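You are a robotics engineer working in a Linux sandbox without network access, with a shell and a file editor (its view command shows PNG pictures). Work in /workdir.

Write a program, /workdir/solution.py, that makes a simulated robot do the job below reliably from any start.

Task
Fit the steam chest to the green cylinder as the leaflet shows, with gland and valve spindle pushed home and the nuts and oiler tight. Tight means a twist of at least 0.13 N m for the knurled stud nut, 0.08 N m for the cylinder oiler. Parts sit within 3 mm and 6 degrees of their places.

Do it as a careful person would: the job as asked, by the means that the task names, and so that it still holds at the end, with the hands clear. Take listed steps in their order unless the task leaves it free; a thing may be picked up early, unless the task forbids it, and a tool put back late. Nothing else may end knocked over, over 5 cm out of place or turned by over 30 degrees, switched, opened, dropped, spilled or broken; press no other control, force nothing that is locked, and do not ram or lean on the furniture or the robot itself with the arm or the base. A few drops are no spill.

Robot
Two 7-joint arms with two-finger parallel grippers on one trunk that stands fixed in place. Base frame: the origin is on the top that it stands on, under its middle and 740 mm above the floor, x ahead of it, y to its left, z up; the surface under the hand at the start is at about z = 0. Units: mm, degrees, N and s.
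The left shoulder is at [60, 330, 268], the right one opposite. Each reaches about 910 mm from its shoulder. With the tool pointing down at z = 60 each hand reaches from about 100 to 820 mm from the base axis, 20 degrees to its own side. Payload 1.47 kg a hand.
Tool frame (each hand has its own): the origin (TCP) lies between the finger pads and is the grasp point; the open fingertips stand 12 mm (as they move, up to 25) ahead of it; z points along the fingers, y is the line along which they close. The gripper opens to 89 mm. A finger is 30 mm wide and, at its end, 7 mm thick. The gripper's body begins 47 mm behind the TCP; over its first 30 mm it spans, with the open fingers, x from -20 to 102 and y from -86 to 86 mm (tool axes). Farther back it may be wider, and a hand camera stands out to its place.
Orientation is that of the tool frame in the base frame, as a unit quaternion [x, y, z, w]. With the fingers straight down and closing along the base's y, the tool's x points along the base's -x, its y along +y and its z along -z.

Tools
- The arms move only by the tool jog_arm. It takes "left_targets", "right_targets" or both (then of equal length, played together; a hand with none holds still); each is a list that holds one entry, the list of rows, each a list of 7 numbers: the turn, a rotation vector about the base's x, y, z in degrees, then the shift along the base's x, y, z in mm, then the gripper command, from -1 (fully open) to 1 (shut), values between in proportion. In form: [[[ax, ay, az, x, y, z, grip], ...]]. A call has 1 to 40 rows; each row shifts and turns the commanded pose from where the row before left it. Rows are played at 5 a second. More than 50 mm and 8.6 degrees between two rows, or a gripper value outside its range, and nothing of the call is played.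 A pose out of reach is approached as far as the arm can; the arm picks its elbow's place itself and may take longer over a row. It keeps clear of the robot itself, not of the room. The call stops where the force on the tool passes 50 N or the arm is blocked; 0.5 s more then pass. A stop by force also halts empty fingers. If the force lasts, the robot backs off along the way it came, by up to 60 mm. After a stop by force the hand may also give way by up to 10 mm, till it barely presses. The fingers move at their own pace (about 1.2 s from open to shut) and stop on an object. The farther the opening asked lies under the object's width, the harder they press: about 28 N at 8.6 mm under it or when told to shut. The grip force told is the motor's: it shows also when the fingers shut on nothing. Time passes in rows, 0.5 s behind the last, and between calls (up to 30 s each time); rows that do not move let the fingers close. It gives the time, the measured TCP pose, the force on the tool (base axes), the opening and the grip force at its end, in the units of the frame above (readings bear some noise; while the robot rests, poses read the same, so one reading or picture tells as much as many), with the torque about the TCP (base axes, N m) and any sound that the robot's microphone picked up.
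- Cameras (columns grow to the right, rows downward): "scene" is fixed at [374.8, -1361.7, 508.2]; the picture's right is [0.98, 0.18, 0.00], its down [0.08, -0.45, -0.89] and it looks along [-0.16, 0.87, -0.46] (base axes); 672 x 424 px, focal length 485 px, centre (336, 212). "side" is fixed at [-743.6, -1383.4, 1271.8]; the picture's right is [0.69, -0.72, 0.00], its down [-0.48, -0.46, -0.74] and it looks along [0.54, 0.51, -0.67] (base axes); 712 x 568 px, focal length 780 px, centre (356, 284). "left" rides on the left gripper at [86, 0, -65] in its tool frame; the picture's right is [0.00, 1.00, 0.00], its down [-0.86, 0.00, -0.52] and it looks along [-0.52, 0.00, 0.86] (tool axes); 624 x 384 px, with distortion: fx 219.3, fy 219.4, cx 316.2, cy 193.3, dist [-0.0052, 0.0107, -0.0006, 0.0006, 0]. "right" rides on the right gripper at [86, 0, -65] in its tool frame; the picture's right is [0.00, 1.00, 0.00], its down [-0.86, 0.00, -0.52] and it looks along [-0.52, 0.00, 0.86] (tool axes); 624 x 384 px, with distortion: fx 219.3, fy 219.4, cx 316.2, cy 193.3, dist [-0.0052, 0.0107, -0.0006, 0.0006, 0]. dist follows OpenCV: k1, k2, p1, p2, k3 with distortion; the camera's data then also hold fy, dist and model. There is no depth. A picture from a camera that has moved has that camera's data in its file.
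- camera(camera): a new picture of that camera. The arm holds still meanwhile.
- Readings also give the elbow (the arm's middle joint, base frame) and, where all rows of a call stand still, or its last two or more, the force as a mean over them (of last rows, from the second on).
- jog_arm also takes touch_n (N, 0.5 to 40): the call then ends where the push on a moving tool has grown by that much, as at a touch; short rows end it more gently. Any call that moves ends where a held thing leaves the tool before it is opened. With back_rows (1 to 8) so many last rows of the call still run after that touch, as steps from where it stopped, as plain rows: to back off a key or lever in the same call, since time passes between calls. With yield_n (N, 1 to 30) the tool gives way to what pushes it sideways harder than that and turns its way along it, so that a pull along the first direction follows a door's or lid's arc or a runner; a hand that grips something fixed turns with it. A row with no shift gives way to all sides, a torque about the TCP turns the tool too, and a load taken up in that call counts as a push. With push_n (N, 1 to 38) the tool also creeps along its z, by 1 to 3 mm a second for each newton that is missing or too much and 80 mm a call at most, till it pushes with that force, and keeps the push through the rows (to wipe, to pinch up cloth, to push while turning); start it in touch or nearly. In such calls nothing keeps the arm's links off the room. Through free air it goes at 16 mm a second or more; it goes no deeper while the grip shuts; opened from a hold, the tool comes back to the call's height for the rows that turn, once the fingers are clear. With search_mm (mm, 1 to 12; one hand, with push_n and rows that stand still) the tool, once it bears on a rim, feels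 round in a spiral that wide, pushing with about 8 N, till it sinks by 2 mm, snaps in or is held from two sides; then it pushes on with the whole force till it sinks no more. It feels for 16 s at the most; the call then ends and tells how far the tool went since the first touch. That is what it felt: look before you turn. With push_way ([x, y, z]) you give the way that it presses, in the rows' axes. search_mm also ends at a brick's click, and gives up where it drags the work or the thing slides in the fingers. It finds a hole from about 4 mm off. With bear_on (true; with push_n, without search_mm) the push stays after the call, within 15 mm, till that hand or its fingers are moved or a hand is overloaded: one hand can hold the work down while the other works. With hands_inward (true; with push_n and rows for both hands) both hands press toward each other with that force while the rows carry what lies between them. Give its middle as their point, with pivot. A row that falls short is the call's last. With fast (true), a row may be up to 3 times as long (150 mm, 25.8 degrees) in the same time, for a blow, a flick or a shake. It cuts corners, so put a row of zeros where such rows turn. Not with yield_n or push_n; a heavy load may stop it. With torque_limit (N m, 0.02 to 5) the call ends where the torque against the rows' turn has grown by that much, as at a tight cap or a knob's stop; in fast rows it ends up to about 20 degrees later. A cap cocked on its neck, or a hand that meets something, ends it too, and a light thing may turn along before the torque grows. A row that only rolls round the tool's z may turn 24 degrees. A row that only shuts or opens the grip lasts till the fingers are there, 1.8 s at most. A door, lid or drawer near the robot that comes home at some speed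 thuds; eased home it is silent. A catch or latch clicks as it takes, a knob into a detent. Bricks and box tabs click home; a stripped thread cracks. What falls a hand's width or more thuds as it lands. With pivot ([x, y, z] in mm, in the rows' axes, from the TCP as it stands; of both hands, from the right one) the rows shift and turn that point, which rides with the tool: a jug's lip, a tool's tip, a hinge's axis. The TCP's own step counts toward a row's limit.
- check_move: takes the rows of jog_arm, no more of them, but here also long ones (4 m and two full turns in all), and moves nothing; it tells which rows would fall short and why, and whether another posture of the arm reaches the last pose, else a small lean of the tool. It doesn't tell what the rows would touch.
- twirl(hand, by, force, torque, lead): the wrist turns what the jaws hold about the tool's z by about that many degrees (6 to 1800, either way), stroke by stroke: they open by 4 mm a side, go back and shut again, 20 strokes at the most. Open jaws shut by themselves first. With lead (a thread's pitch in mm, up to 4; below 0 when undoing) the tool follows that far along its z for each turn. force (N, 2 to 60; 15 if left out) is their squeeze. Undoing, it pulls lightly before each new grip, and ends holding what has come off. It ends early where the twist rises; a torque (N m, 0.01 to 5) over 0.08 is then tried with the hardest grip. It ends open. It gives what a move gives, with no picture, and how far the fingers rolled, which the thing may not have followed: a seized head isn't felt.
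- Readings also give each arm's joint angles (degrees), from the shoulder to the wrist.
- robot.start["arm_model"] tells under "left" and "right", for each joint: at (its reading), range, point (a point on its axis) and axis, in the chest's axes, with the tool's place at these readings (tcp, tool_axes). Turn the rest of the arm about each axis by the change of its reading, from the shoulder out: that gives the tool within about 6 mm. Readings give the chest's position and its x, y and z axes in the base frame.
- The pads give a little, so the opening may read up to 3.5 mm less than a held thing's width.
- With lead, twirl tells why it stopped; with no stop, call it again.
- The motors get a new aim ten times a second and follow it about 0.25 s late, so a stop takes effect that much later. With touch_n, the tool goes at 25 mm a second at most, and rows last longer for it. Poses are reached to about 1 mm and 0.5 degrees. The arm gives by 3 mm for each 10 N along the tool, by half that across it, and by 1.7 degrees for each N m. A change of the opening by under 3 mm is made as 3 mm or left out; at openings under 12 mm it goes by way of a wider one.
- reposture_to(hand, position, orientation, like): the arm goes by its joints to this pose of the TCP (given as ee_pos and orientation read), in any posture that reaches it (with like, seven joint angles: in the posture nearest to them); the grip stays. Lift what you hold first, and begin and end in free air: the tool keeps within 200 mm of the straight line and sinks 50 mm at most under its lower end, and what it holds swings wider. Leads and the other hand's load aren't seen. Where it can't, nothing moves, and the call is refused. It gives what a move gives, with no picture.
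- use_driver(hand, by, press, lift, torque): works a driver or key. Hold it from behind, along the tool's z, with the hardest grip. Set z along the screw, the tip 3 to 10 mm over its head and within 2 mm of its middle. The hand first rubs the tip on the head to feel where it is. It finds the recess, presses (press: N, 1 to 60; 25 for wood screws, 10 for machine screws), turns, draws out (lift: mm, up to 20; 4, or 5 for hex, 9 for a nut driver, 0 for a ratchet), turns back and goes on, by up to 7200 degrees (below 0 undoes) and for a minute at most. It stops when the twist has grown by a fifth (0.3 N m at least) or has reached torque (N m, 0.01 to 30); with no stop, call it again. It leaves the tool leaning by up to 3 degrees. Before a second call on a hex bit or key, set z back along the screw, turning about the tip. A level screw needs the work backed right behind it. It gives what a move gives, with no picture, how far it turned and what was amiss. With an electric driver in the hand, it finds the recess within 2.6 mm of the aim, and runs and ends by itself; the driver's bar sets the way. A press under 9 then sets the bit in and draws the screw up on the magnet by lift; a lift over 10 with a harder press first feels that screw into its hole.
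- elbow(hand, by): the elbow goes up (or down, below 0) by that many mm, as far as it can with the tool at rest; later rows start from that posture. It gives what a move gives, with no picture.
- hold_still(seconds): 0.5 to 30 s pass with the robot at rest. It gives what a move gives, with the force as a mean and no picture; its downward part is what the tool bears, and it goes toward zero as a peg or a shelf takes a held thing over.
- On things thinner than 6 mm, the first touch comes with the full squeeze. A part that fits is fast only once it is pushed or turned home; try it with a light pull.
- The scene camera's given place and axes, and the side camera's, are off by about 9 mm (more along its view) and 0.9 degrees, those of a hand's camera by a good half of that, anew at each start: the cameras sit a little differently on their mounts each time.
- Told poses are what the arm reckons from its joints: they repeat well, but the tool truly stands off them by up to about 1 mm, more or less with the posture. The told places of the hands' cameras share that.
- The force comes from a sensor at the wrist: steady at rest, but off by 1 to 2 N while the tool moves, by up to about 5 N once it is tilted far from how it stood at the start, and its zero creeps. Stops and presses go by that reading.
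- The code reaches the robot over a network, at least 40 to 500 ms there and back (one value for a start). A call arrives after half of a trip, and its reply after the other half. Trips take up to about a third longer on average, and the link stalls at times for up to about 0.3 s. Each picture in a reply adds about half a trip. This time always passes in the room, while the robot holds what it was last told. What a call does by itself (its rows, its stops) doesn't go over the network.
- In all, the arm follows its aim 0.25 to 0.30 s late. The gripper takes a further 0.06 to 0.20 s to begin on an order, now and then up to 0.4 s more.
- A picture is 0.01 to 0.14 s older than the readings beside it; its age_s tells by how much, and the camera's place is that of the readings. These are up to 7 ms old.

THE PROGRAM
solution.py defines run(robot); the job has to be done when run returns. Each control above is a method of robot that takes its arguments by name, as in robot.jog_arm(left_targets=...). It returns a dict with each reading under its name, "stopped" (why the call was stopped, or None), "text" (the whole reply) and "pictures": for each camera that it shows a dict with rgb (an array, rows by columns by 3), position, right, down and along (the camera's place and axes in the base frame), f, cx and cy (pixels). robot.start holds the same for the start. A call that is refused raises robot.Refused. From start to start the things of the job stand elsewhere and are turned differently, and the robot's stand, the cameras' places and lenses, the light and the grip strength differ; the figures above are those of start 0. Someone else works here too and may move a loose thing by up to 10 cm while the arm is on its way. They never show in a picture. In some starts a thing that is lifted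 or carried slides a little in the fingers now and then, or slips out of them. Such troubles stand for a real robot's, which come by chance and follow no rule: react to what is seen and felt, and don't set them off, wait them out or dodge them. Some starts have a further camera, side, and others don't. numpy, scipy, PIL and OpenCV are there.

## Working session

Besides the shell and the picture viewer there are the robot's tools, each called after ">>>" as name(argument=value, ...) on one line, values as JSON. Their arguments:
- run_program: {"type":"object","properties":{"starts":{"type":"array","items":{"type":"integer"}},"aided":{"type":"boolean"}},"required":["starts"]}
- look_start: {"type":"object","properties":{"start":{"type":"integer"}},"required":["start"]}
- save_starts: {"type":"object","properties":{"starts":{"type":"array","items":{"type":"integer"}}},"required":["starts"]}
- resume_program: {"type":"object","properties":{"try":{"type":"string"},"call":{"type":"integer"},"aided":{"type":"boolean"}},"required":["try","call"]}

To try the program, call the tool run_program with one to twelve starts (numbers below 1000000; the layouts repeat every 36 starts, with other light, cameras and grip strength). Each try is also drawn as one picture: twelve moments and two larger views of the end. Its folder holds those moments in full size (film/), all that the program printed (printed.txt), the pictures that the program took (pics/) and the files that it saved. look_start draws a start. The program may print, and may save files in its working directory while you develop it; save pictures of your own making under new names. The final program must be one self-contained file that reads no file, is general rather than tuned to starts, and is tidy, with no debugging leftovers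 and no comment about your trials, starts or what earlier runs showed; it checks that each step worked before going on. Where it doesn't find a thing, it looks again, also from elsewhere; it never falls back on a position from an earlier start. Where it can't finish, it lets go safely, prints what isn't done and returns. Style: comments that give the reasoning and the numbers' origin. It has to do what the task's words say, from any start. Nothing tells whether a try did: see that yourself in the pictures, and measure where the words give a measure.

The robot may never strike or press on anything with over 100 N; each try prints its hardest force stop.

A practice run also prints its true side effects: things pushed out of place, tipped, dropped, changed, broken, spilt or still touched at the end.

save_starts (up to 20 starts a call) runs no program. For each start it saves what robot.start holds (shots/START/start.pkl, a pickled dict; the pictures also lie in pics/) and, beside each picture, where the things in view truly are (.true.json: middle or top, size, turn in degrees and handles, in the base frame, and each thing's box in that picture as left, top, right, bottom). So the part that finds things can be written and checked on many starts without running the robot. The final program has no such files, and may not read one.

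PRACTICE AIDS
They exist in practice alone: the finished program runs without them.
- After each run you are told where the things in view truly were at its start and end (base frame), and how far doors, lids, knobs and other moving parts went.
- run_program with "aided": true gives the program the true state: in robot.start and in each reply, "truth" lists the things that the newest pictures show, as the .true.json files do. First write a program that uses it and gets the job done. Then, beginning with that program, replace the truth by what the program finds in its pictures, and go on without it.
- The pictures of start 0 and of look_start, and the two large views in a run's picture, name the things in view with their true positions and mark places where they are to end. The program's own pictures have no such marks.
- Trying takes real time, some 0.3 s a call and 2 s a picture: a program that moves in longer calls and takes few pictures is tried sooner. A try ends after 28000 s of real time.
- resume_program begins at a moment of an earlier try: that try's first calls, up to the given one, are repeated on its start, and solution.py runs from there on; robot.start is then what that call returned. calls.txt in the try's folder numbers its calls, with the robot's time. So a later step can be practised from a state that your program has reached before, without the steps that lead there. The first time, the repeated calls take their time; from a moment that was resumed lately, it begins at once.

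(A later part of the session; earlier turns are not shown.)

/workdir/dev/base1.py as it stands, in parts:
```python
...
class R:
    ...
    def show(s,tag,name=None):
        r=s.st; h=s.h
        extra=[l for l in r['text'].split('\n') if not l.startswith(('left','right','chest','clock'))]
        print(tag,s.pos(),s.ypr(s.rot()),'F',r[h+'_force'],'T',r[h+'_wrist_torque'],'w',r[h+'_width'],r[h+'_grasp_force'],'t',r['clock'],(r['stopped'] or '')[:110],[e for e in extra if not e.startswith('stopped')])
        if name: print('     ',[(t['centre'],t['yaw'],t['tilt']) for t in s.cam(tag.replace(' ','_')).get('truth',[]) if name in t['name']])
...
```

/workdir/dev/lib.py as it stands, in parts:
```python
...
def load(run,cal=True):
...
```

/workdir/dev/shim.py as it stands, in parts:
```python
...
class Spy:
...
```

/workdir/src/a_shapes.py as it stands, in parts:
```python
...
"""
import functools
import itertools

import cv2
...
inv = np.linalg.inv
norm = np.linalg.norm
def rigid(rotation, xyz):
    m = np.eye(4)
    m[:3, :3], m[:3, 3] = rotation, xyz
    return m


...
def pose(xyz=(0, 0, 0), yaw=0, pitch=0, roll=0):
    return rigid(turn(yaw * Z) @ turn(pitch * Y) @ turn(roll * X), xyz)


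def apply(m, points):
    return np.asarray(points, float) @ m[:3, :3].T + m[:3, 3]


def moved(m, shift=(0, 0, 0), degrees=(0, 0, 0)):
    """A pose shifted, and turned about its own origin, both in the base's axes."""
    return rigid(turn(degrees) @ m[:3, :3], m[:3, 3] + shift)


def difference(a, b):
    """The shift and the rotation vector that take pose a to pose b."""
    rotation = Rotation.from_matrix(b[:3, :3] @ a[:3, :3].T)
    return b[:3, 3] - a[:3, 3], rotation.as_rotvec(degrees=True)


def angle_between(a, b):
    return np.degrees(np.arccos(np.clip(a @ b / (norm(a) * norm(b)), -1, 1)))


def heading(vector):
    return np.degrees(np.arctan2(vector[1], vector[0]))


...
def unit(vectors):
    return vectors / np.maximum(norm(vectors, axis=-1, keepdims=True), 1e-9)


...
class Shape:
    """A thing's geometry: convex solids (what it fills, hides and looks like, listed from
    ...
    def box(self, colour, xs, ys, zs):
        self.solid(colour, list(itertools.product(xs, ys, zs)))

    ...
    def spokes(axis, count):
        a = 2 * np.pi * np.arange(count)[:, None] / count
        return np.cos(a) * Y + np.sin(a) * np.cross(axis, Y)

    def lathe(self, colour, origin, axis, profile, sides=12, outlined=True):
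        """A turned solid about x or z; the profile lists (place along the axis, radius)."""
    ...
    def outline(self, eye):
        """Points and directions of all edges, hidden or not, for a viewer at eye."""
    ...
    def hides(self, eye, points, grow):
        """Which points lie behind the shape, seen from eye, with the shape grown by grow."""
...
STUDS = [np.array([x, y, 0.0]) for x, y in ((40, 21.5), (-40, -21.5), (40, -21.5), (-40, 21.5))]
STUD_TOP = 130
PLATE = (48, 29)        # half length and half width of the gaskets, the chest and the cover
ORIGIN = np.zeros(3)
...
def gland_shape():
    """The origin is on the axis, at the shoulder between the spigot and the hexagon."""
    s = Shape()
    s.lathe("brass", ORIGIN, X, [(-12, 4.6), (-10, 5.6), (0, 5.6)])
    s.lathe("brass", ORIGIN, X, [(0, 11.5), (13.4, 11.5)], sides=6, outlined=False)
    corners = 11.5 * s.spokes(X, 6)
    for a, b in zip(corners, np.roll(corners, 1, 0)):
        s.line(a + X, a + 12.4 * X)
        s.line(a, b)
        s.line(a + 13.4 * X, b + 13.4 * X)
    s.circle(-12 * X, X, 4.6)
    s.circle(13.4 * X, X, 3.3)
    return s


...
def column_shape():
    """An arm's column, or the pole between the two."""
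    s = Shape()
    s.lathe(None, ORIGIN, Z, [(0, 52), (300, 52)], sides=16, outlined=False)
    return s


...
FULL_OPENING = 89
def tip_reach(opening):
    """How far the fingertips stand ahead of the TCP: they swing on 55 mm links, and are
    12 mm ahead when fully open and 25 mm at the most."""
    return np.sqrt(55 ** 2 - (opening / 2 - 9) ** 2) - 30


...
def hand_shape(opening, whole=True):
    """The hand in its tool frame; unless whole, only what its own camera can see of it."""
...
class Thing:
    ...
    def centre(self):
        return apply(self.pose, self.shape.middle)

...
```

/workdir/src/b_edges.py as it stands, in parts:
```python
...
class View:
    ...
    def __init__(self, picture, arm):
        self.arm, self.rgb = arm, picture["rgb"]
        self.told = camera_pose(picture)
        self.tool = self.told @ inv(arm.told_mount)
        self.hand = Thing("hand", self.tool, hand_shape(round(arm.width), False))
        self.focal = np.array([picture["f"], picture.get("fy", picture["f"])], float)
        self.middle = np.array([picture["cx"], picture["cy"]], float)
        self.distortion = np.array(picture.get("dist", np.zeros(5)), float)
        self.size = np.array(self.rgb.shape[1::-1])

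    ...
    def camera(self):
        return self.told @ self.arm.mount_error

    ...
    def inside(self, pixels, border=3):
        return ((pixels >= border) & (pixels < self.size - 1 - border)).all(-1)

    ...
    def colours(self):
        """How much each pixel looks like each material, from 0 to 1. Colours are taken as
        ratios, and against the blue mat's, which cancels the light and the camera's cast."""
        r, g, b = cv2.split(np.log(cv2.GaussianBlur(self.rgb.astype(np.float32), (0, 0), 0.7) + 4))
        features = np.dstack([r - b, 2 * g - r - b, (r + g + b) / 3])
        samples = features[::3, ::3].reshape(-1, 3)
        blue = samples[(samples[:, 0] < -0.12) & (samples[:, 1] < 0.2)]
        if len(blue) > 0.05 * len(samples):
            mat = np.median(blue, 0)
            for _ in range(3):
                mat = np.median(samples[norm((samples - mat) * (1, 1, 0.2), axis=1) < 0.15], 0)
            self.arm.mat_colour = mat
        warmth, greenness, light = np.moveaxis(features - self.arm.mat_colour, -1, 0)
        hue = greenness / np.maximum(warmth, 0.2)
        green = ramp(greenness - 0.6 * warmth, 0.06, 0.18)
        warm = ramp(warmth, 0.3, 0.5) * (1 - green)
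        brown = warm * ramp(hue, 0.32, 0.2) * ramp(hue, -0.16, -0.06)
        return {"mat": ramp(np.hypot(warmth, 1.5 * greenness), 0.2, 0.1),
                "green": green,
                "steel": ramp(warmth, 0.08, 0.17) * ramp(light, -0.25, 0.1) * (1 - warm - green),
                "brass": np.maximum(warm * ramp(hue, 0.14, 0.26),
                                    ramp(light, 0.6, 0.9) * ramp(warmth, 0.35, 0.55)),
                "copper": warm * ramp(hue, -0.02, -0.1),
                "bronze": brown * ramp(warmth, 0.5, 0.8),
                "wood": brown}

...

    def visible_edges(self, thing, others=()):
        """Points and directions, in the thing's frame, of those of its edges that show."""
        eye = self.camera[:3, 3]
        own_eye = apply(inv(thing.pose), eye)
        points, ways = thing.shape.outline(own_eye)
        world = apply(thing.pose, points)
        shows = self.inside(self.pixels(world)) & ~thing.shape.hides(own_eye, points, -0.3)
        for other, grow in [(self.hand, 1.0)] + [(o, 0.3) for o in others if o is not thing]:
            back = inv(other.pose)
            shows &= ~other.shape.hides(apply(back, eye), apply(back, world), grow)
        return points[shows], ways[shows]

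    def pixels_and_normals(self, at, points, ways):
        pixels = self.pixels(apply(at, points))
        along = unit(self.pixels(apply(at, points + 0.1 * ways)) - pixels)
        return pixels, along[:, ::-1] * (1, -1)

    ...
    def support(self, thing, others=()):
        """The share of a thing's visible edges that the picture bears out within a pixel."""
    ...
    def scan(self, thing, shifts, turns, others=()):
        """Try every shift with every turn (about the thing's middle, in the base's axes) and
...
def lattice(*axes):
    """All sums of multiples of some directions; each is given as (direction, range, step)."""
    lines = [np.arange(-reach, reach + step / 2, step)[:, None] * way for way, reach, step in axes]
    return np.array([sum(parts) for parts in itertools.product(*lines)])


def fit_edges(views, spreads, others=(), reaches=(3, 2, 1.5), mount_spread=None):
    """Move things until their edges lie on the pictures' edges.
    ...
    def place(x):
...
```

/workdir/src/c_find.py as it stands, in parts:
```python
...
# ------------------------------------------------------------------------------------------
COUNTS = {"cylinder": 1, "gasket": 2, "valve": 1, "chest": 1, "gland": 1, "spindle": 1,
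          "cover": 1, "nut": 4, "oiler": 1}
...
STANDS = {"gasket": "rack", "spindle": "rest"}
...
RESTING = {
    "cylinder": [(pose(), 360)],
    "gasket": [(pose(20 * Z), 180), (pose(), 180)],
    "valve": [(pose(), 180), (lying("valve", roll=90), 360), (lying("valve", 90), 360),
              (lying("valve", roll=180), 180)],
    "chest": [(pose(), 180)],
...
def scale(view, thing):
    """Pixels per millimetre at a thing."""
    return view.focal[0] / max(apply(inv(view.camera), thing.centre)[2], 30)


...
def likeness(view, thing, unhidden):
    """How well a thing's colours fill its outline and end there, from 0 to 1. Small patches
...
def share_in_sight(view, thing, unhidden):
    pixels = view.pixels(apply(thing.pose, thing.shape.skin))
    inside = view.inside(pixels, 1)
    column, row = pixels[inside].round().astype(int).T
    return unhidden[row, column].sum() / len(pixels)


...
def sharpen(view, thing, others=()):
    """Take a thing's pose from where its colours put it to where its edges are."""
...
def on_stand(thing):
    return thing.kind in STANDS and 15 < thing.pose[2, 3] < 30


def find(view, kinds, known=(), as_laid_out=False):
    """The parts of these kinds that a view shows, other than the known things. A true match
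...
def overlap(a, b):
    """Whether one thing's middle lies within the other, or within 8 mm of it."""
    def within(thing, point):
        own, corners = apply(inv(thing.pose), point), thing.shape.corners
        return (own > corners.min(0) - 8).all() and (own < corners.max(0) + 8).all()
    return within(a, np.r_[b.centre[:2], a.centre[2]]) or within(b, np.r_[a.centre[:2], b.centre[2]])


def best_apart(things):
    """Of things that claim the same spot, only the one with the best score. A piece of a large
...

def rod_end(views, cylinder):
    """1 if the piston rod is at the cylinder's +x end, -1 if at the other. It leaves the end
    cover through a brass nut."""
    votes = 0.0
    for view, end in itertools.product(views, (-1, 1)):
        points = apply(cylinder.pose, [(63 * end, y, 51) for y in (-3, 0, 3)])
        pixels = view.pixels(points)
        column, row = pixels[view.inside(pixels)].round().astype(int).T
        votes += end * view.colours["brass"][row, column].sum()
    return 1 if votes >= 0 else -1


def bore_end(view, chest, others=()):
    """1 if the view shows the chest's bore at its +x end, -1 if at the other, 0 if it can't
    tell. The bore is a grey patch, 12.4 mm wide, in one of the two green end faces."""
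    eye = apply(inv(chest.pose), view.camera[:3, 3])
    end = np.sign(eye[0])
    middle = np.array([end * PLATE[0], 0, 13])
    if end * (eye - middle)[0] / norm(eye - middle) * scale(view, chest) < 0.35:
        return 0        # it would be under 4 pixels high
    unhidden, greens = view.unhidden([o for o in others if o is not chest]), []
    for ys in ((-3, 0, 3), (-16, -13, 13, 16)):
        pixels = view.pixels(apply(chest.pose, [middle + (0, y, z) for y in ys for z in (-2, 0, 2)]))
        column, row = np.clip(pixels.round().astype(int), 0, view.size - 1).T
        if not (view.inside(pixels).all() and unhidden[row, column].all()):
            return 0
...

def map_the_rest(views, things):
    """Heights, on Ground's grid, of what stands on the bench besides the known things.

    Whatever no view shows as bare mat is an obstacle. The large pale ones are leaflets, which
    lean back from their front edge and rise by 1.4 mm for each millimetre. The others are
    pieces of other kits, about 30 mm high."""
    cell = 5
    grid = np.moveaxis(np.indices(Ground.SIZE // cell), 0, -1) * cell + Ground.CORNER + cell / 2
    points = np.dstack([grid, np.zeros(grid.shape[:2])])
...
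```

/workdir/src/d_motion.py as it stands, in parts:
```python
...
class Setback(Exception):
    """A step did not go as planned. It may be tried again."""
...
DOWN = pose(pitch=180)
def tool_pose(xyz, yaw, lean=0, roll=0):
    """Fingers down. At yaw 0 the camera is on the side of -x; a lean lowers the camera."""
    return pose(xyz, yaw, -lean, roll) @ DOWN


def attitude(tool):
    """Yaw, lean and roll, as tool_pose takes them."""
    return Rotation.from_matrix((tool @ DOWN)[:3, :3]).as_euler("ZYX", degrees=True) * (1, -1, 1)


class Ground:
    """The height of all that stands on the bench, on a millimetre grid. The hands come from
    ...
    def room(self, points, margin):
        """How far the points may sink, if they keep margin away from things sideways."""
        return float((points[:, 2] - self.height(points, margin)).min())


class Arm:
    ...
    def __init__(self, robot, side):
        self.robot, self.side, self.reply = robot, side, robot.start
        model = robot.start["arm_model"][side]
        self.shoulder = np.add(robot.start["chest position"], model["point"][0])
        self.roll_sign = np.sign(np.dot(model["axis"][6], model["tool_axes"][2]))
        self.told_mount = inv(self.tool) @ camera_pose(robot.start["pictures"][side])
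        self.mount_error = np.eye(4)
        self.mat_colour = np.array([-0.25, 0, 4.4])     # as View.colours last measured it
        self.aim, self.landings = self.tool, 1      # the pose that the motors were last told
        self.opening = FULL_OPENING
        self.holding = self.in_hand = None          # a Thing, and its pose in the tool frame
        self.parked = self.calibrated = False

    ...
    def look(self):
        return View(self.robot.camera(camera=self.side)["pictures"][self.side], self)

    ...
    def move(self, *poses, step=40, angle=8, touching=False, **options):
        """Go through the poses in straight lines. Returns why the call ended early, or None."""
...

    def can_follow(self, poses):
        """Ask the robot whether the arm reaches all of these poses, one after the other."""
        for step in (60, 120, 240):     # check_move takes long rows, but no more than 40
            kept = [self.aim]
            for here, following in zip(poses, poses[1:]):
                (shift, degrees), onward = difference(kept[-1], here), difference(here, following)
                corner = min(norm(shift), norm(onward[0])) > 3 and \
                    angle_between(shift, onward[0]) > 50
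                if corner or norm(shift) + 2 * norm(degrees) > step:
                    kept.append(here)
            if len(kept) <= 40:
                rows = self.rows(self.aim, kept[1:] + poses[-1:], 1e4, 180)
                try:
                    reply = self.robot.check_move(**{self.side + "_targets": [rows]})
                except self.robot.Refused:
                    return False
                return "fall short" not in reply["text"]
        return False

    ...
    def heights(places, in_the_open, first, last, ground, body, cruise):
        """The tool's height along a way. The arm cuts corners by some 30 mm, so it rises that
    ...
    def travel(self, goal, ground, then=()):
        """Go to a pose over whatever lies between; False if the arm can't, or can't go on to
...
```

View /workdir/dev/m.png

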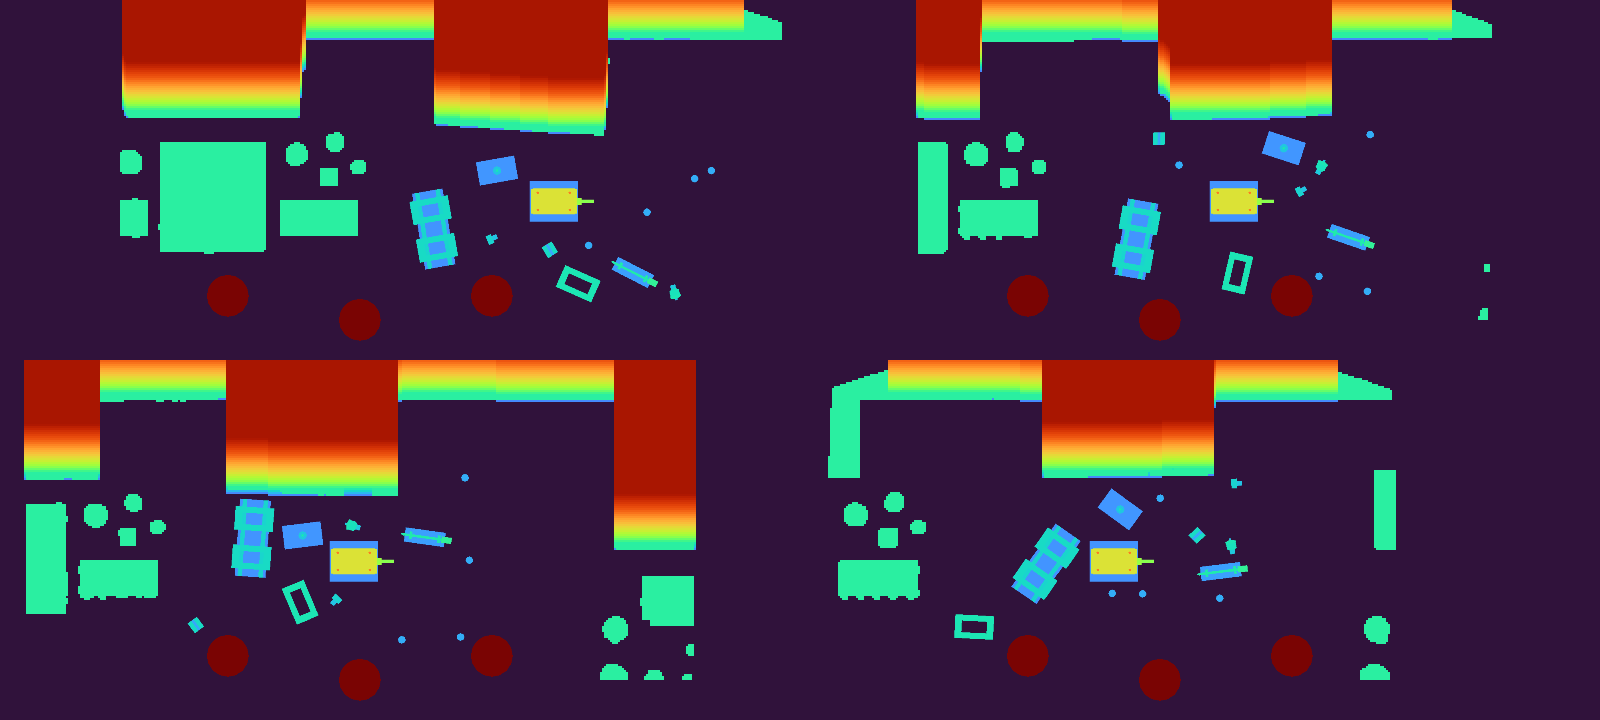

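```bash
cd /workdir && python - <<'E'
s=open('src/b_edges.py').read()
a=s.index('    def visible_edges'); b=s.index('    def pixels_and_normals')
s=s[:a]+'''    def shows(self, points, others=()):
        """Which points are in the picture, and behind neither the hand nor another thing."""
        shows = self.inside(self.pixels(points))
        for other, grow in [(self.hand, 1.0)] + [(other, 0.3) for other in others]:
            back = inv(other.pose)
            shows &= ~other.shape.hides(apply(back, self.camera[:3, 3]), apply(back, points), grow)
        return shows

    def visible_edges(self, thing, others=()):
        """Points and directions, in the thing's frame, of those of its edges that show."""
        eye = apply(inv(thing.pose), self.camera[:3, 3])
        points, ways = thing.shape.outline(eye)
        shows = ~thing.shape.hides(eye, points, -0.3) & self.shows(
            apply(thing.pose, points), [other for other in others if other is not thing])
        return points[shows], ways[shows]

    def sample(self, colour, points):
        """How much the picture looks like a colour at those of the points that lie in it."""
        pixels = self.pixels(points)
        column, row = pixels[self.inside(pixels)].round().astype(int).T
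        return self.colours[colour][row, column]

'''+s[b:]
open('src/b_edges.py','w').write(s)
s=open('src/c_find.py').read()
a=s.index('def rod_end'); b=s.index('def map_the_rest')
s=s[:a]+'''def rod_end(views, cylinder):
    """1 if the piston rod is at the cylinder's +x end, -1 if at the other. It leaves the end
    cover through a brass nut."""
    votes = sum(end * view.sample("brass", apply(cylinder.pose, [(63 * end, 0, 51)])).sum()
                for view in views for end in (-1, 1))
    return 1 if votes >= 0 else -1


def bore_end(view, chest, others=()):
    """1 if the view shows the chest's bore at its +x end, -1 if at the other, 0 if it can't
    tell. The bore is a grey patch, 12.4 mm wide, in one of the two green end faces."""
    eye = apply(inv(chest.pose), view.camera[:3, 3])
    end = int(np.sign(eye[0]))
    middle = np.array([end * PLATE[0], 0, 13])
    bore, beside = (apply(chest.pose, [middle + (0, y, z) for y in ys for z in (-2, 0, 2)])
                    for ys in ((-3, 0, 3), (-16, -13, 13, 16)))
    height = 12.4 * end * unit(eye - middle)[0] * scale(view, chest)
    if height < 4 or not view.shows(np.vstack([bore, beside]),
                                    [other for other in others if other is not chest]).all():
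        return 0
    bore, beside = view.sample("green", bore).mean(), view.sample("green", beside).mean()
    return 0 if beside < 0.8 else end if bore < 0.4 else -end if bore > 0.9 else 0


'''+s[b:]
open('src/c_find.py','w').write(s)
s=open('src/a_shapes.py').read()
s=s.replace('''    """An arm's column, or the pole between the two."""
    s = Shape()
    s.lathe(None, ORIGIN, Z, [(0, 52), (300, 52)], sides=16, outlined=False)
''','''    """An arm's column, or the pole between the two. The hands come from ahead, so the room
    behind it is closed to them as well."""
    s = Shape()
    s.lathe(None, ORIGIN, Z, [(0, 52), (300, 52)], sides=16, outlined=False)
    s.box(None, (-250, 0), (-52, 52), (0, 300))
''').replace('import functools\nimport itertools\n','import collections\nimport functools\nimport heapq\nimport itertools\n')
open('src/a_shapes.py','w').write(s)
s=open('src/d_motion.py').read()
s=s.replace("return float((points[:, 2] - self.height(points, margin)).min())","return (points[..., 2] - self.height(points, margin)).min(-1)")
s=s.replace('''    return Rotation.from_matrix((tool @ DOWN)[:3, :3]).as_euler("ZYX", degrees=True) * (1, -1, 1)''','''    m = tool @ DOWN
    return np.degrees([np.arctan2(m[1, 0], m[0, 0]), np.arcsin(np.clip(m[2, 0], -1, 1)),
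                       np.arctan2(m[2, 1], m[2, 2])])''')
s=s.replace("self.parked = self.calibrated = False","self.parked = False")
s=s.replace('''    def can_follow(''','''    def rolled(self, degrees):
        """Poses that turn the tool about its own z."""
        count = int(abs(degrees) / 24) + 1
        return [self.aim @ pose(yaw=degrees * (i + 1) / count) for i in range(count)]

    def can_follow(''')
open('src/d_motion.py','w').write(s)
E
cat > src/e_plan.py <<'E'


# ------------------------------------------------------------------------------------------
# Choosing a grip
# ------------------------------------------------------------------------------------------
def patch(xs=(0,), ys=(0,), zs=(0,)):
    return np.array(list(itertools.product(xs, ys, zs)), float)


# A hold is a closing direction and a width, the points where the pads may bear (all in the
# part's frame), and how far the pad has to reach beyond such a point for it to count.
Hold = collections.namedtuple("Hold", "across width points reach")
HOLDS = {
    "gasket": [Hold(Y, 58, patch(xs=range(-42, 43, 2)), 2.5)],
    "valve": [Hold(Y, 28, patch(xs=range(-14, 15, 2), zs=range(7, 22, 2)), 1),
              Hold(X, 30, patch(ys=range(-13, 14, 2), zs=range(7, 22, 2)), 1)],
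    "chest": [Hold(Y, 58, patch(xs=range(-42, 43, 3), zs=range(9, 26, 3)), 1)],
    "gland": [Hold(across, 23, patch(xs=range(1, 14)), 4) for across in Shape.spokes(X, 6)[:3]],
    "spindle": [Hold(Y, 15, patch(xs=range(1, 24)), 4)],
    "cover": [Hold(Y, 58, patch(xs=range(-42, 43, 2), zs=(3, 4.5, 6)), 1)],
    "nut": [Hold(across, 17.6, patch(zs=range(3, 12)), 1) for across in Shape.spokes(Z, 12)[:6]],
    "oiler": [Hold(across, 25.6, patch(zs=range(17, 31)), 3)
              for across in Shape.spokes(Z, 12)[:6]],
}
LEANS = (0, 10, -10, 20, -20, 30, -30, 43, -43, 55, -55)
HOVER = 55      # from this far above a grip, the camera sees the part ahead of the fingers

# The grip is the tool's pose in the part's frame. The part has to be let go lift above its
# goal if the fingers would otherwise touch down first.
Plan = collections.namedtuple("Plan", "arm grip width opening goal lift")


@functools.lru_cache(maxsize=None)
def finger_points(*openings):
    """The leading edges of the fingers, at each of some openings."""
    rim = [(x, y, 0) for x in (-15, -7.5, 0, 7.5, 15) for y in (0, 7)]
    rim += [(x, 14, -8) for x in (-12, 0, 12)]
    rim += [(x, y, z) for x in (-15, 15) for y in (0, 7) for z in (-6, -12, -20, -30)]
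    return np.array([(x, side * (opening / 2 + y), tip_reach(opening) + z)
                     for opening in openings for side in (-1, 1) for x, y, z in rim])


def pad_places(hold, frame, centred):
    """Ways to shift the tool from a frame so that the pads bear well, and what each costs."""
    points = apply(inv(frame), hold.points)[:, ::2]
    slides, depths = (a.ravel() for a in np.meshgrid([0] if centred else np.arange(-24, 25, 2.0),
                                                    np.arange(-8, 18, 1.0)))
    bears = (np.abs(points[:, 0] - slides[:, None]) <= 15 - hold.reach / 2) \
        & (points[:, 1] <= depths[:, None] - hold.reach + 0.01)
    share = bears / np.maximum(bears.sum(1, keepdims=True), 1)
    middle = share @ points
    # What keeps a part from swinging between the pads is the length along which they bear.
    length = np.sqrt(12 * np.maximum((share @ points ** 2 - middle ** 2).sum(1), 1e-6))
    cost = (150 / length + 12 * (1 - bears.sum(1) / max(bears.sum(1).max(), 1)) + 0.1 * depths
            + 0.3 * np.abs(middle[:, 0] - slides) + 0.5 * np.abs(middle[:, 0]))
    good = length > 5
    return np.c_[slides, 0 * slides, depths - tip_reach(hold.width)][good], cost[good]


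def complete_plan(arm, thing, hold, frame, goal, ground, screwed):
    """The best place for the pads that leaves the hand clear at both ends, with its cost."""
    shifts, cost = pad_places(hold, frame, screwed)
    width, start, end = hold.width, thing.pose @ frame, goal @ frame
    # A gasket is gripped past its underside, so it has to fall the last bit along the studs.
    fall = 9 if thing.kind == "gasket" else 0
    lift = 1.5 - ground.room(apply(end, finger_points(width, width + 8) + shifts[:, None]), 2.5)
    for gap, extra in ((7, 0), (4, 10)):
        points = finger_points(width, width + gap, width + 2 * gap) + shifts[:, None]
        clear = (ground.room(apply(start, points), 0.5 * gap) >= 1.5) & (lift <= fall + 0.01)
        if clear.any():
            best = np.where(clear, cost, np.inf).argmin()
            grip = frame @ pose(shifts[best])
            body = hand_shape(round(width + 2 * gap)).skin
            body = body[body[:, 2] < -25]
            if min(ground.room(apply(at @ grip, body), 5) for at in (thing.pose, goal)) > 5:
                return cost[best] + extra, Plan(arm, grip, width, width + 2 * gap, goal,
                                                max(lift[best], 0))
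    return np.inf, None


def plans(arms, thing, goals, ground, screwed=False):
    """Ways to take a part and bring it to one of the goals, each a pose with a cost, without
    letting go in between; the best first. One to be screwed on is gripped along its axis."""
    queue = []
    for hold, side, lean in itertools.product(HOLDS[thing.kind], (-1, 1), LEANS):
        across = side * thing.pose[:3, :3] @ hold.across
        start = tool_pose(apply(thing.pose, hold.points.mean(0)), heading(across) - 90, lean)
        frame = inv(thing.pose) @ start
        if abs(across[2]) > 0.2 or screwed and frame[2, 2] > -0.999:
            continue
        # Leaning back from the spindle's head, the camera can see its tip.
        blind = thing.kind == "spindle" and frame[0, 2] > -0.3 or 0
        blind = blind or thing.kind == "spindle" and frame[0, 0] < 0
        for arm in arms:
            effort = 12 if arm.parked else min(10, 0.2 * norm(difference(arm.aim, start)[1]))
            effort += arm.strain(start) + 0.3 * abs(lean) + 35 * blind + 0.3 * hold.width
            for goal, extra in goals if effort < np.inf else ():
                end = goal @ frame
                if abs(end[2, 1]) < 0.1 and end[2, 2] < -0.5:
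                    cost = effort + extra + arm.strain(end) + 0.3 * angle_between(end[:3, 2], -Z)
                    queue.append((cost, len(queue), None, (arm, thing, hold, frame, goal)))
    heapq.heapify(queue)
    while queue and queue[0][0] < np.inf:
        cost, number, plan, draft = heapq.heappop(queue)
        if plan:
            yield plan
        else:
            extra, plan = complete_plan(*draft, ground, screwed)
            heapq.heappush(queue, (cost + extra, number, plan, None))
E
cat > src/f_job.py <<'E'


# ------------------------------------------------------------------------------------------
# Knowing where things are, and moving them about
# ------------------------------------------------------------------------------------------
class Bench:
    """The two arms, and what is known of the things before them."""

    def __init__(self, robot):
        self.left, self.right = self.arms = [Arm(robot, "left"), Arm(robot, "right")]
        self.columns = [Thing("column", pose(foot * (1, 1, 0)))
                        for foot in (self.left.shoulder, self.right.shoulder, ORIGIN)]
        self.cylinder = None
        self.parts = []
        self.stands = {}        # for a gasket or the spindle: the wood that it lies or lay on
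        self.heights = None     # of the leaflet and the other kits
        self.bore_known = False

    def assembly(self):
        return [self.cylinder] + [part for part in self.parts if part.seat is not None]

    def loose(self, kind=None):
        return [part for part in self.parts if part.seat is None and kind in (None, part.kind)
                and not any(part is arm.holding for arm in self.arms)]

    def ground(self, without=None, columns=False):
        things = self.assembly() + self.loose() + list(self.stands.values()) + self.columns * columns
        return Ground([thing for thing in things if thing not in (None, without)], self.heights)

    def park(self, arm):
        """Out to the arm's own side, clear of the other arm wherever that may work."""
        side = np.sign(arm.shoulder[1])
        if not arm.parked:
            arm.opening = FULL_OPENING
            self.go(arm, tool_pose((160, 690 * side, 300), 180 + 60 * side))
            arm.parked = True

    def use(self, arm):
        self.park(self.left if arm is self.right else self.right)

    def go(self, arm, goal, then=()):
        if not arm.travel(goal, self.ground(), then):
            raise Setback(f"the {arm.side} arm finds no way")

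    # ---- looking -------------------------------------------------------------------------
    def survey(self, x=330, z=250):
        """Pictures of the whole mat from above, every 230 mm. The kit lies within about half
        a metre of the cylinder, which stands before the robot."""
        views, middle = [], self.cylinder and self.cylinder.pose[1, 3]
        for arm, side in ((self.left, 1), (self.right, -1)):
            for y in side * np.array([115, 345, 575, 805]):
                far = abs(y) > 400 and side > 0 if middle is None else abs(y - middle) > 600
                self.use(arm)
                arm.opening = FULL_OPENING
                if not far and arm.travel(tool_pose((x, y, z), 180 + 90 * side, -20), self.ground()):
                    views.append(arm.look())
                    for cylinder in find(views[-1], ["cylinder"]) if middle is None else ():
                        middle = cylinder.pose[1, 3] if cylinder.score > 1.3 else None
        return views

    def take_stock(self, views, as_laid_out):
        """The loose parts are those that the views show best, as many as the kit has left."""
        found = []
        for view in views:
            for part in find(view, list(HOLDS), self.assembly(), as_laid_out):
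                part.score += 0.4 * share_in_sight(view, part, view.unhidden(self.assembly())) \
                    - norm(part.centre - view.camera[:3, 3]) / 1500
                if abs(part.centre[1] - self.cylinder.pose[1, 3]) < 620:
                    found.append(part)
        self.parts = [part for part in self.parts if part.seat is not None]
        self.bore_known = False
        for part in best_apart(found):
            if sum(other.kind == part.kind for other in self.parts) < COUNTS[part.kind]:
                self.parts.append(part)
                self.now_lies(part, part.pose)

    def now_lies(self, part, at):
        part.pose = at
        if on_stand(part):
            self.stands[part] = Thing(STANDS[part.kind], at)

    def set_up(self):
        """Find the cylinder and the parts, and calibrate both cameras on them."""
        views = []
        for x in (330, 220, 420):
            views += self.survey(x)
            found = best_apart([thing for view in views for thing in find(view, ["cylinder"])])
            if found:
                break
        else:
            raise Setback("the cylinder is nowhere to be seen")
        self.cylinder = found[0]
        self.cylinder.pose = self.cylinder.pose @ pose(yaw=90 - 90 * rod_end(views, self.cylinder))
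        self.take_stock(views, True)
        self.heights = map_the_rest(views, self.assembly() + self.parts + list(self.stands.values()))
        for arm in (self.right, self.left):
            self.calibrate(arm)
        self.take_stock(views, True)
        self.heights = map_the_rest(views, self.assembly() + self.parts + list(self.stands.values()))

    def calibrate(self, arm):
        """Calibrate on the cylinder or, if that is far from this arm, on one of the plates."""
        def awkwardness(thing):
            return abs(norm((thing.pose[:3, 3] - arm.shoulder)[:2]) - 400) \
                - 150 * (thing is self.cylinder)

        self.use(arm)
        plates = [part for part in self.loose() if part.kind in ("gasket", "chest", "cover")]
        for anchor in sorted([self.cylinder] + plates, key=awkwardness):
            views, away = [], heading(anchor.pose[:3, 3] - arm.shoulder)
            for yaw, aside in ((90, -40), (90, 40), (180, 0), (270, 0)):
                z = 160 if anchor is self.cylinder else anchor.centre[2] + 100
                tool = tool_pose((*anchor.pose[:2, 3], z), away + yaw) @ pose((-10, aside, 0))
                if arm.travel(self.clear_of_ground(arm, tool), self.ground()):
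                    views.append(arm.look())
            before, copy = arm.mount_error, anchor.at(anchor.pose)
            if len(views) >= 3 and calibrate(views, copy) > 0.55:
                anchor.pose = copy.pose
                return
            arm.mount_error = before
        raise Setback(f"the {arm.side} camera could not be calibrated")

    def clear_of_ground(self, arm, tool, room=10):
        """A tool pose, raised if need be until the hand and its load have that much room."""
        sink = self.ground().room(apply(tool, arm.body()), room)
        return moved(tool, max(0, room - sink) * Z)

    def notice(self, view, wanted):
        """Follow up the loose parts around the wanted one: they may have been moved. Returns
        whether the view shows the wanted one."""
        known, seen = self.assembly(), []
        unhidden = view.unhidden(known)
        for part in self.loose():
            if norm(part.centre - wanted.centre) < 150 and share_in_sight(view, part, unhidden) > 0.6:
                copy = part.at(part.pose)
                sharpen(view, copy, known)
                colours, edges = likeness(view, copy, unhidden), view.support(copy, known)
                if colours + edges > 1.45 or edges > 0.85:
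                    self.now_lies(part, copy.pose)
                    seen.append(part)
        missed = [part for part in self.loose() if part not in seen
                  and norm(part.centre - wanted.centre) < 260]
        for found in find(view, sorted({part.kind for part in missed}), known + seen):
            same = [part for part in self.loose(found.kind) if part not in seen]
            part = min(same, key=lambda p: norm(p.centre - found.centre), default=None)
            if part in missed and norm(part.centre - found.centre) < 150 and (
                    found.score > 1.3 or part is wanted and overlap(part, found)):
                self.now_lies(part, found.pose)
                self.bore_known &= part.kind != "chest"
                seen.append(part)
        for chest in seen:
            end = bore_end(view, chest, known + self.loose()) if chest.kind == "chest" else 0
            if end:
                chest.pose, self.bore_known = chest.pose @ pose(yaw=90 - 90 * end), True
        return wanted in seen

    def views_of(self, point, sides):
        """Pictures of a point, each from one of the sides (headings from it to the camera),
        taken by whichever arm gets there more easily."""
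        options = []
        for arm, side, lean in itertools.product(self.arms, sides, (0, -20, 20)):
            # The camera is then 200 mm away, and the point well ahead of the fingers.
            tool = tool_pose(point, side + 180, lean) @ pose((10, 0, -110))
            options.append((arm.strain(tool) + 0.5 * abs(lean) + 15 * arm.parked, len(options),
                            arm, side, tool))
        done = []
        for strain, _, arm, side, tool in sorted(options):
            if strain < np.inf and side not in done:
                self.use(arm)
                arm.opening = FULL_OPENING
                if arm.travel(self.clear_of_ground(arm, tool), self.ground()):
                    done.append(side)
                    yield arm.look()

    def look_for(self, part):
        """Look around where a part was last seen, and failing that over the whole mat."""
        for view in itertools.islice(self.views_of(part.centre, (0, 90, 180, 270)), 3):
            if self.notice(view, part):
                return
        self.take_stock(self.survey(), False)
        raise Setback(f"the {part.kind} was not where it had been")

    def find_bore(self, chest):
        ends = heading(chest.pose[:, 0]) + np.array([0, 180, 35, 215, -35, 145])
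        for view in self.views_of(chest.centre, ends):
            if not self.notice(view, chest):
                self.look_for(chest)
            if self.bore_known:
                return
        raise Setback("neither end of the chest could be seen")

    # ---- handling ------------------------------------------------------------------------
    def pick_up(self, part, goals, screwed=False):
        """Take a part so that it can be brought to one of the goals. Returns the plan, or None
        if no arm has such a grip."""
        out_of_reach, seen_by = [], None
        for _ in range(6):
            if part.kind == "chest" and not self.bore_known:
                self.find_bore(part)
                seen_by = None
            for plan in plans(self.arms, part, goals, self.ground(part, True), screwed):
                arm, tool = plan.arm, part.pose @ plan.grip
                hover = moved(tool, HOVER * Z)
                shift, degrees = difference(arm.aim, hover)
                if arm is seen_by and norm(shift) < 15 and norm(degrees) < 15:
                    self.grasp(plan, part, hover)
                    return plan
                if any(other is arm and norm(difference(at, tool)[1]) < 8
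                       for other, at in out_of_reach):
                    continue
                self.use(arm)
                arm.opening = plan.opening
                if arm.travel(hover, self.ground(), [tool]):
                    break
                out_of_reach.append((arm, tool))
            else:
                return None
            seen_by = arm if self.notice(arm.look(), part) else self.look_for(part)
        raise Setback(f"the {part.kind} could not be made out from close by")

    def grasp(self, plan, part, hover):
        arm, tool = plan.arm, part.pose @ plan.grip
        arm.opening = plan.opening
        arm.move(hover)
        arm.move(tool, step=4, touch_n=6)
        if norm(difference(arm.tool, tool)[0]) > 2.5:
            raise Setback(f"the fingers met something on the way to the {part.kind}")
        # The fingers press hardest from 8.6 mm under the width on.
        arm.grip(plan.width - 10 if plan.width > 24 else 0)
        if not -4.5 < arm.width - plan.width < 2:
            raise Setback(f"the fingers did not close on the {part.kind} as they should")
        arm.holding, arm.in_hand, arm.taken_from = part, inv(plan.grip), part.pose
        arm.move(moved(tool, 8 * Z), step=3)
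        arm.move(moved(tool, 30 * Z), step=8)

    def measure_load(self, view):
        """Where the held part really is. It can slide between the pads and swing about the
        closing direction, but little else."""
        arm, part = view.arm, view.arm.holding
        part.pose, others = view.tool @ arm.in_hand, self.assembly()
        x, y, z = view.tool[:3, :3].T
        back, pads = arm.in_hand[:3, :3].T, apply(inv(arm.in_hand), tip_reach(arm.width) * Z)
        motions = np.array([np.r_[size * back @ way, ORIGIN] for size, way in
                            ((1.5, X), (0.4, Y), (0.8, Z))]
                           + [np.r_[np.radians(size) * np.cross(pads, back @ way), size * back @ way]
                              for size, way in ((0.3, X), (0.8, Y), (0.4, Z))]).T
        fit_edges([view], {part: motions}, others)
        if view.support(part, others) < 0.5:
            part.pose = view.tool @ arm.in_hand
            view.scan(part, lattice((x, 12, 0.7), (z, 10, 1)), lattice((y, 24, 3)), others)
            fit_edges([view], {part: 2 * motions}, others)
            if view.support(part, others) < 0.4:
                raise Setback(f"the {part.kind} can't be made out in the fingers")
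        arm.in_hand = inv(view.tool) @ part.pose

    def let_go(self, arm):
        """Open by 5 mm a side, and lift the hand off."""
        arm.holding = None
        arm.grip(arm.width + 12)
        arm.shift(10 * Z, step=4)
        arm.shift(35 * Z, step=15)

    def put_down(self, arm, goal):
        """Set the held part down at a pose on the bench."""
        part = arm.holding
        self.go(arm, moved(goal, 30 * Z) @ inv(arm.in_hand))
        self.measure_load(arm.look())
        tool = goal @ inv(arm.in_hand)
        arm.move(moved(tool, 5 * Z), step=5, touch_n=6)
        arm.move(moved(tool, -2 * Z), step=1, touch_n=2, touching=True)
        self.let_go(arm)
        self.now_lies(part, goal)

    def free_spots(self, part):
        """Places with room for the fingers all round a part, in easy reach of the arm that
        works at the cylinder, and near to where the part is."""
        ground, y = self.ground(part), self.cylinder.pose[1, 3]
        spots = patch(range(200, 441, 20), y + np.arange(-300, 301, 20))
        radius = part.shape.radius + 45
        taken = np.max([ground.height(spots + r * way, 12) for r in np.arange(0, radius, 12)
                        for way in Shape.spokes(Z, 16)], 0)
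        tall = np.max([ground.height(spots + r * way, 20) for r in (60, 100, 140)
                       for way in Shape.spokes(Z, 16)], 0)
        columns = np.min([norm(spots - column.pose[:3, 3], axis=1) for column in self.columns], 0)
        cost = (20 * taken + 2 * tall + 3 * np.maximum(0, 290 - columns)
                + 0.5 * norm(spots - part.centre, axis=1))
        chosen = []
        for spot in spots[np.argsort(cost)]:
            if len(chosen) < 3 and all(norm(spot - other) > 90 for other in chosen):
                chosen.append(spot)
        return chosen

    def rearrange(self, part, goals, screwed):
        """Set a part down the right way up, where it can be gripped for its goals. If one move
        can't do that, move it out into the open or tip it part of the way."""
        ground, places = self.ground(part, True), []
        up = part.pose[2, :3]
        for (number, spot), (resting, period) in itertools.product(
                enumerate(self.free_spots(part)), RESTING[part.kind]):
            for yaw in range(0, 360, 30) if not on_stand(Thing(part.kind, resting)) else ():
                at = pose(spot, yaw) @ resting
                ready = next(plans(self.arms, part.at(at), goals[::len(goals) // 3 + 1], ground,
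                                   screwed), None)
                same_way_up = angle_between(at[2, :3], up) < 20
                places.append((at, 10 * number + (0 if ready else 150 + 50 * same_way_up)))
        plan = self.pick_up(part, places)
        if plan is None:
            raise Setback(f"neither arm can get at the {part.kind}")
        self.put_down(plan.arm, plan.goal)

    def fetch(self, kind, seats, screwed=False):
        """Get a part of this kind into a hand, ready for one of the seats. Returns the plan
        and that seat."""
        for x in (330, 220, 420):
            if not self.loose(kind):
                self.take_stock(self.survey(x, 210), False)
        if not self.loose(kind):
            raise Setback(f"no {kind} is to be seen")
        part = min(self.loose(kind), key=lambda p: norm(p.centre - self.cylinder.centre))
        goals = [(self.cylinder.pose @ seat, 0) for seat in seats]
        for _ in range(4):
            plan = self.pick_up(part, goals, screwed)
            if plan:
                return plan, inv(self.cylinder.pose) @ plan.goal
            self.rearrange(part, goals, screwed)
        raise Setback(f"there is no grip from which the {kind} can be fitted")
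E
cat > src/g_steps.py <<'E'


# ------------------------------------------------------------------------------------------
# The assembly
# ------------------------------------------------------------------------------------------
def around(first, second, *radii):
    """No offset, and then rings of them in the plane of two directions."""
    ring = [first, -first, second, -second] + [(a * first + b * second) * 0.75
                                               for a in (1, -1) for b in (1, -1)]
    return [ORIGIN] + [radius * way for radius in radii for way in ring]


def any_yaw(seat, step):
    return [seat @ pose(yaw=yaw) for yaw in range(0, 360, step)]


class Job(Bench):
    def measure_assembly(self, view):
        """Fit the cylinder, and the parts on it within their play."""
        others = self.assembly() + self.loose() + [view.arm.holding] * bool(view.arm.holding)
        spreads = {part: [0.3, 0.3, 0.1, 0.1, 0.1, 0.3] for part in self.assembly()}
        spreads[self.cylinder] = [1.5, 1.5, 0.7, 0.1, 0.1, 0.7]
        fit_edges([view], spreads, others)

    def sight_pose(self, arm, tool, point):
        """From a tool pose at a seat, back off to where a point of the seat lies under the
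        camera, with the load out of the line of sight."""
        return self.clear_of_ground(arm, rigid(tool[:3, :3], point) @ pose((-45, 0, -80)))

    def take_aim(self, arm, seat, way, start):
        """Carry the load to start mm before its seat, measuring both on the way. Returns a
        function that gives the tool's pose for a distance from the seat and an offset."""
        def tool(distance, offset=ORIGIN):
            return self.cylinder.pose @ pose(offset - distance * way) @ seat @ inv(arm.in_hand)

        self.go(arm, self.sight_pose(arm, tool(0), apply(self.cylinder.pose, seat[:3, 3])),
                [tool(start), tool(0)])
        view = arm.look()
        self.measure_load(view)
        self.measure_assembly(view)
        above = moved(tool(start), max(arm.aim[2, 3] - tool(start)[2, 3], 0) * Z)
        arm.move(above, step=20)
        arm.move(tool(start), step=5, touch_n=5)
        return tool

    def slide_in(self, arm, tool, start, end, near, offsets):
        """Advance the load gently, at 6 mm a second, until it is end mm from its seat or bears
        within near mm of it. Where it catches earlier, try beside that by each offset."""
        distance = start
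        for offset in offsets:
            arm.move(tool(distance, offset), touching=True)
            arm.move(tool(end, offset), step=1.2, touch_n=3, touching=True)
            left = norm(tool(-10, offset)[:3, 3] - arm.tool[:3, 3]) - 10
            note("slide", arm.holding.kind, offset, round(left, 1), arm.force)
            if left < near:
                return left
            distance = left + 2.5
            arm.move(tool(distance, offset), touching=True)
        raise Setback(f"the {arm.holding.kind} catches {left:.0f} mm short of its seat")

    def seated(self, arm, seat):
        """Let go of a part at its seat, and see that it is there."""
        part, tool = arm.holding, arm.aim
        part.seat, part.pose = seat, self.cylinder.pose @ seat
        self.let_go(arm)
        return self.inspect(arm, part, tool)

    def inspect(self, arm, part, tool):
        arm.opening = FULL_OPENING
        self.go(arm, self.sight_pose(arm, tool, part.pose[:3, 3]))
        view = arm.look()
        spreads = {other: [0.3, 0.3, 0.1, 0.1, 0.1, 0.3] for other in self.assembly()}
        spreads[self.cylinder] = [1, 1, 0.7, 0.1, 0.1, 0.5]
        spreads[part] = [2, 2, 1, 2, 2, 2]
        fit_edges([view], spreads, self.loose())
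        shift, degrees = difference(part.seat, inv(self.cylinder.pose) @ part.pose)
        note("seated", part.kind, shift, degrees, round(view.support(part, self.assembly()), 2))
        return shift

    def fit_plate(self, kind, level):
        seats = any_yaw(pose(level * Z), 360 if kind == "chest" else 180)
        plan, seat = self.fetch(kind, seats)
        start = STUD_TOP + 4 - level
        tool = self.take_aim(plan.arm, seat, -Z, start)
        self.slide_in(plan.arm, tool, start, plan.lift or -1.5, plan.lift + 2, around(X, Y, 0.7, 1.4))
        self.seated(plan.arm, seat)

    def fit_valve(self):
        plan, seat = self.fetch("valve", any_yaw(pose(78 * Z), 180))
        tool = self.take_aim(plan.arm, seat, -Z, 8)
        self.slide_in(plan.arm, tool, 8, -1.5, 1.5, [ORIGIN, Y, -Y])
        self.seated(plan.arm, seat)

    def fit_along_bore(self, kind, x, length):
        seats = [pose((x, 0, 93), roll=roll) for roll in range(0, 360, 60)]
        plan, seat = self.fetch(kind, seats)
        arm, start = plan.arm, length + 6
        tool = self.take_aim(arm, seat, -X, start)
        view = arm.look()
        self.measure_load(view)
        self.measure_assembly(view)
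        self.slide_in(arm, tool, start, -2.5, 1.5, around(Z, Y, 1.2, 2.4))
        self.ease_off(arm, self.cylinder.pose[:3, 0])
        self.seated(arm, seat)

    def ease_off(self, arm, way):
        """Back off until the part barely presses, or it would spring back when let go."""
        note("ease", arm.force)
        arm.shift(0.6 * way, touching=True)
        note("ease", arm.force)

    def screw_on(self, kind, place, tight):
        plan, seat = self.fetch(kind, any_yaw(pose(place), 30), screwed=True)
        arm, part = plan.arm, plan.arm.holding
        start = (STUD_TOP if kind == "nut" else 133) + 4 - place[2]
        tool = self.take_aim(arm, seat, -Z, start)
        arm.move(tool(0), step=1.2, touch_n=3, touching=True)
        note("touch", kind, (arm.tool - tool(0))[:3, 3], arm.force)
        if arm.tool[2, 3] - tool(0)[2, 3] > start - 6:
            arm.move(arm.aim, arm.aim, push_n=6, search_mm=3, touching=True)
            arm.aim, arm.landings = arm.tool, 0
            note("search", kind, (arm.tool - tool(0))[:3, 3], arm.force)
        part.seat, arm.holding = seat, None
        turned = 0
        for stroke in range(14):
            before = arm.roll
            stopped = arm.move(*arm.rolled(160 - arm.roll), angle=24, torque_limit=0.04,
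                               touching=True)
            turned += arm.roll - before
            note("stroke", round(turned), round(arm.twist, 3), (arm.tool - tool(0))[:3, 3], arm.force)
            if stopped:
                for _ in range(12):
                    if abs(arm.twist) > tight or arm.roll > 168:
                        break
                    arm.move(*arm.rolled(3), touching=True)
                    note("  tight", round(arm.roll, 1), round(arm.twist, 3))
                if abs(arm.twist) > tight:
                    break
            arm.grip(plan.width + 8)
            arm.move(*arm.rolled(-160 - arm.roll), angle=24)
            arm.grip(0)
            arm.shift(-0.7 * Z, touching=True)
        part.pose = self.cylinder.pose @ seat
        self.let_go(arm)
        self.inspect(arm, part, tool(0))

    def steps(self):
        nuts = [(f"nut {i + 1}", self.screw_on, "nut", stud + 116 * Z, 0.155)
                for i, stud in enumerate(STUDS)]
        return [("setting up", self.set_up),
                ("the first gasket", self.fit_plate, "gasket", 78),
                ("the slide valve", self.fit_valve),
                ("the chest", self.fit_plate, "chest", 80),
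                ("the gland", self.fit_along_bore, "gland", 48, 12),
                ("the valve spindle", self.fit_along_bore, "spindle", 62, 104),
                ("the second gasket", self.fit_plate, "gasket", 106),
                ("the cover", self.fit_plate, "cover", 108),
                *nuts,
                ("the oiler", self.screw_on, "oiler", 124 * Z, 0.1)]
E
cat > dev/run.py <<'E'
import traceback, base64
SPY=None
def note(*a):
    SPY.note('   #',*a)
def dump(job,k,spy):
    ix={id(t):i for i,t in enumerate(job.parts)}
    st=dict(k=k,cyl=job.cylinder.pose,parts=[(t.kind,t.pose,t.seat) for t in job.parts],stands=[(ix.get(id(p)),s.kind,s.pose) for p,s in job.stands.items()],heights=job.heights[::5,::5].astype(np.uint8),bore=job.bore_known,
      arms=[{n:getattr(a,n) for n in ('told_mount','mount_error','mat_colour','aim','landings','opening','parked','shoulder','roll_sign')} for a in job.arms])
    pickle.dump(st,open('s%02d_%d.pkl'%(k,spy.n),'wb'))
def restore(robot,st):
    job=Job.__new__(Job); job.arms=[]
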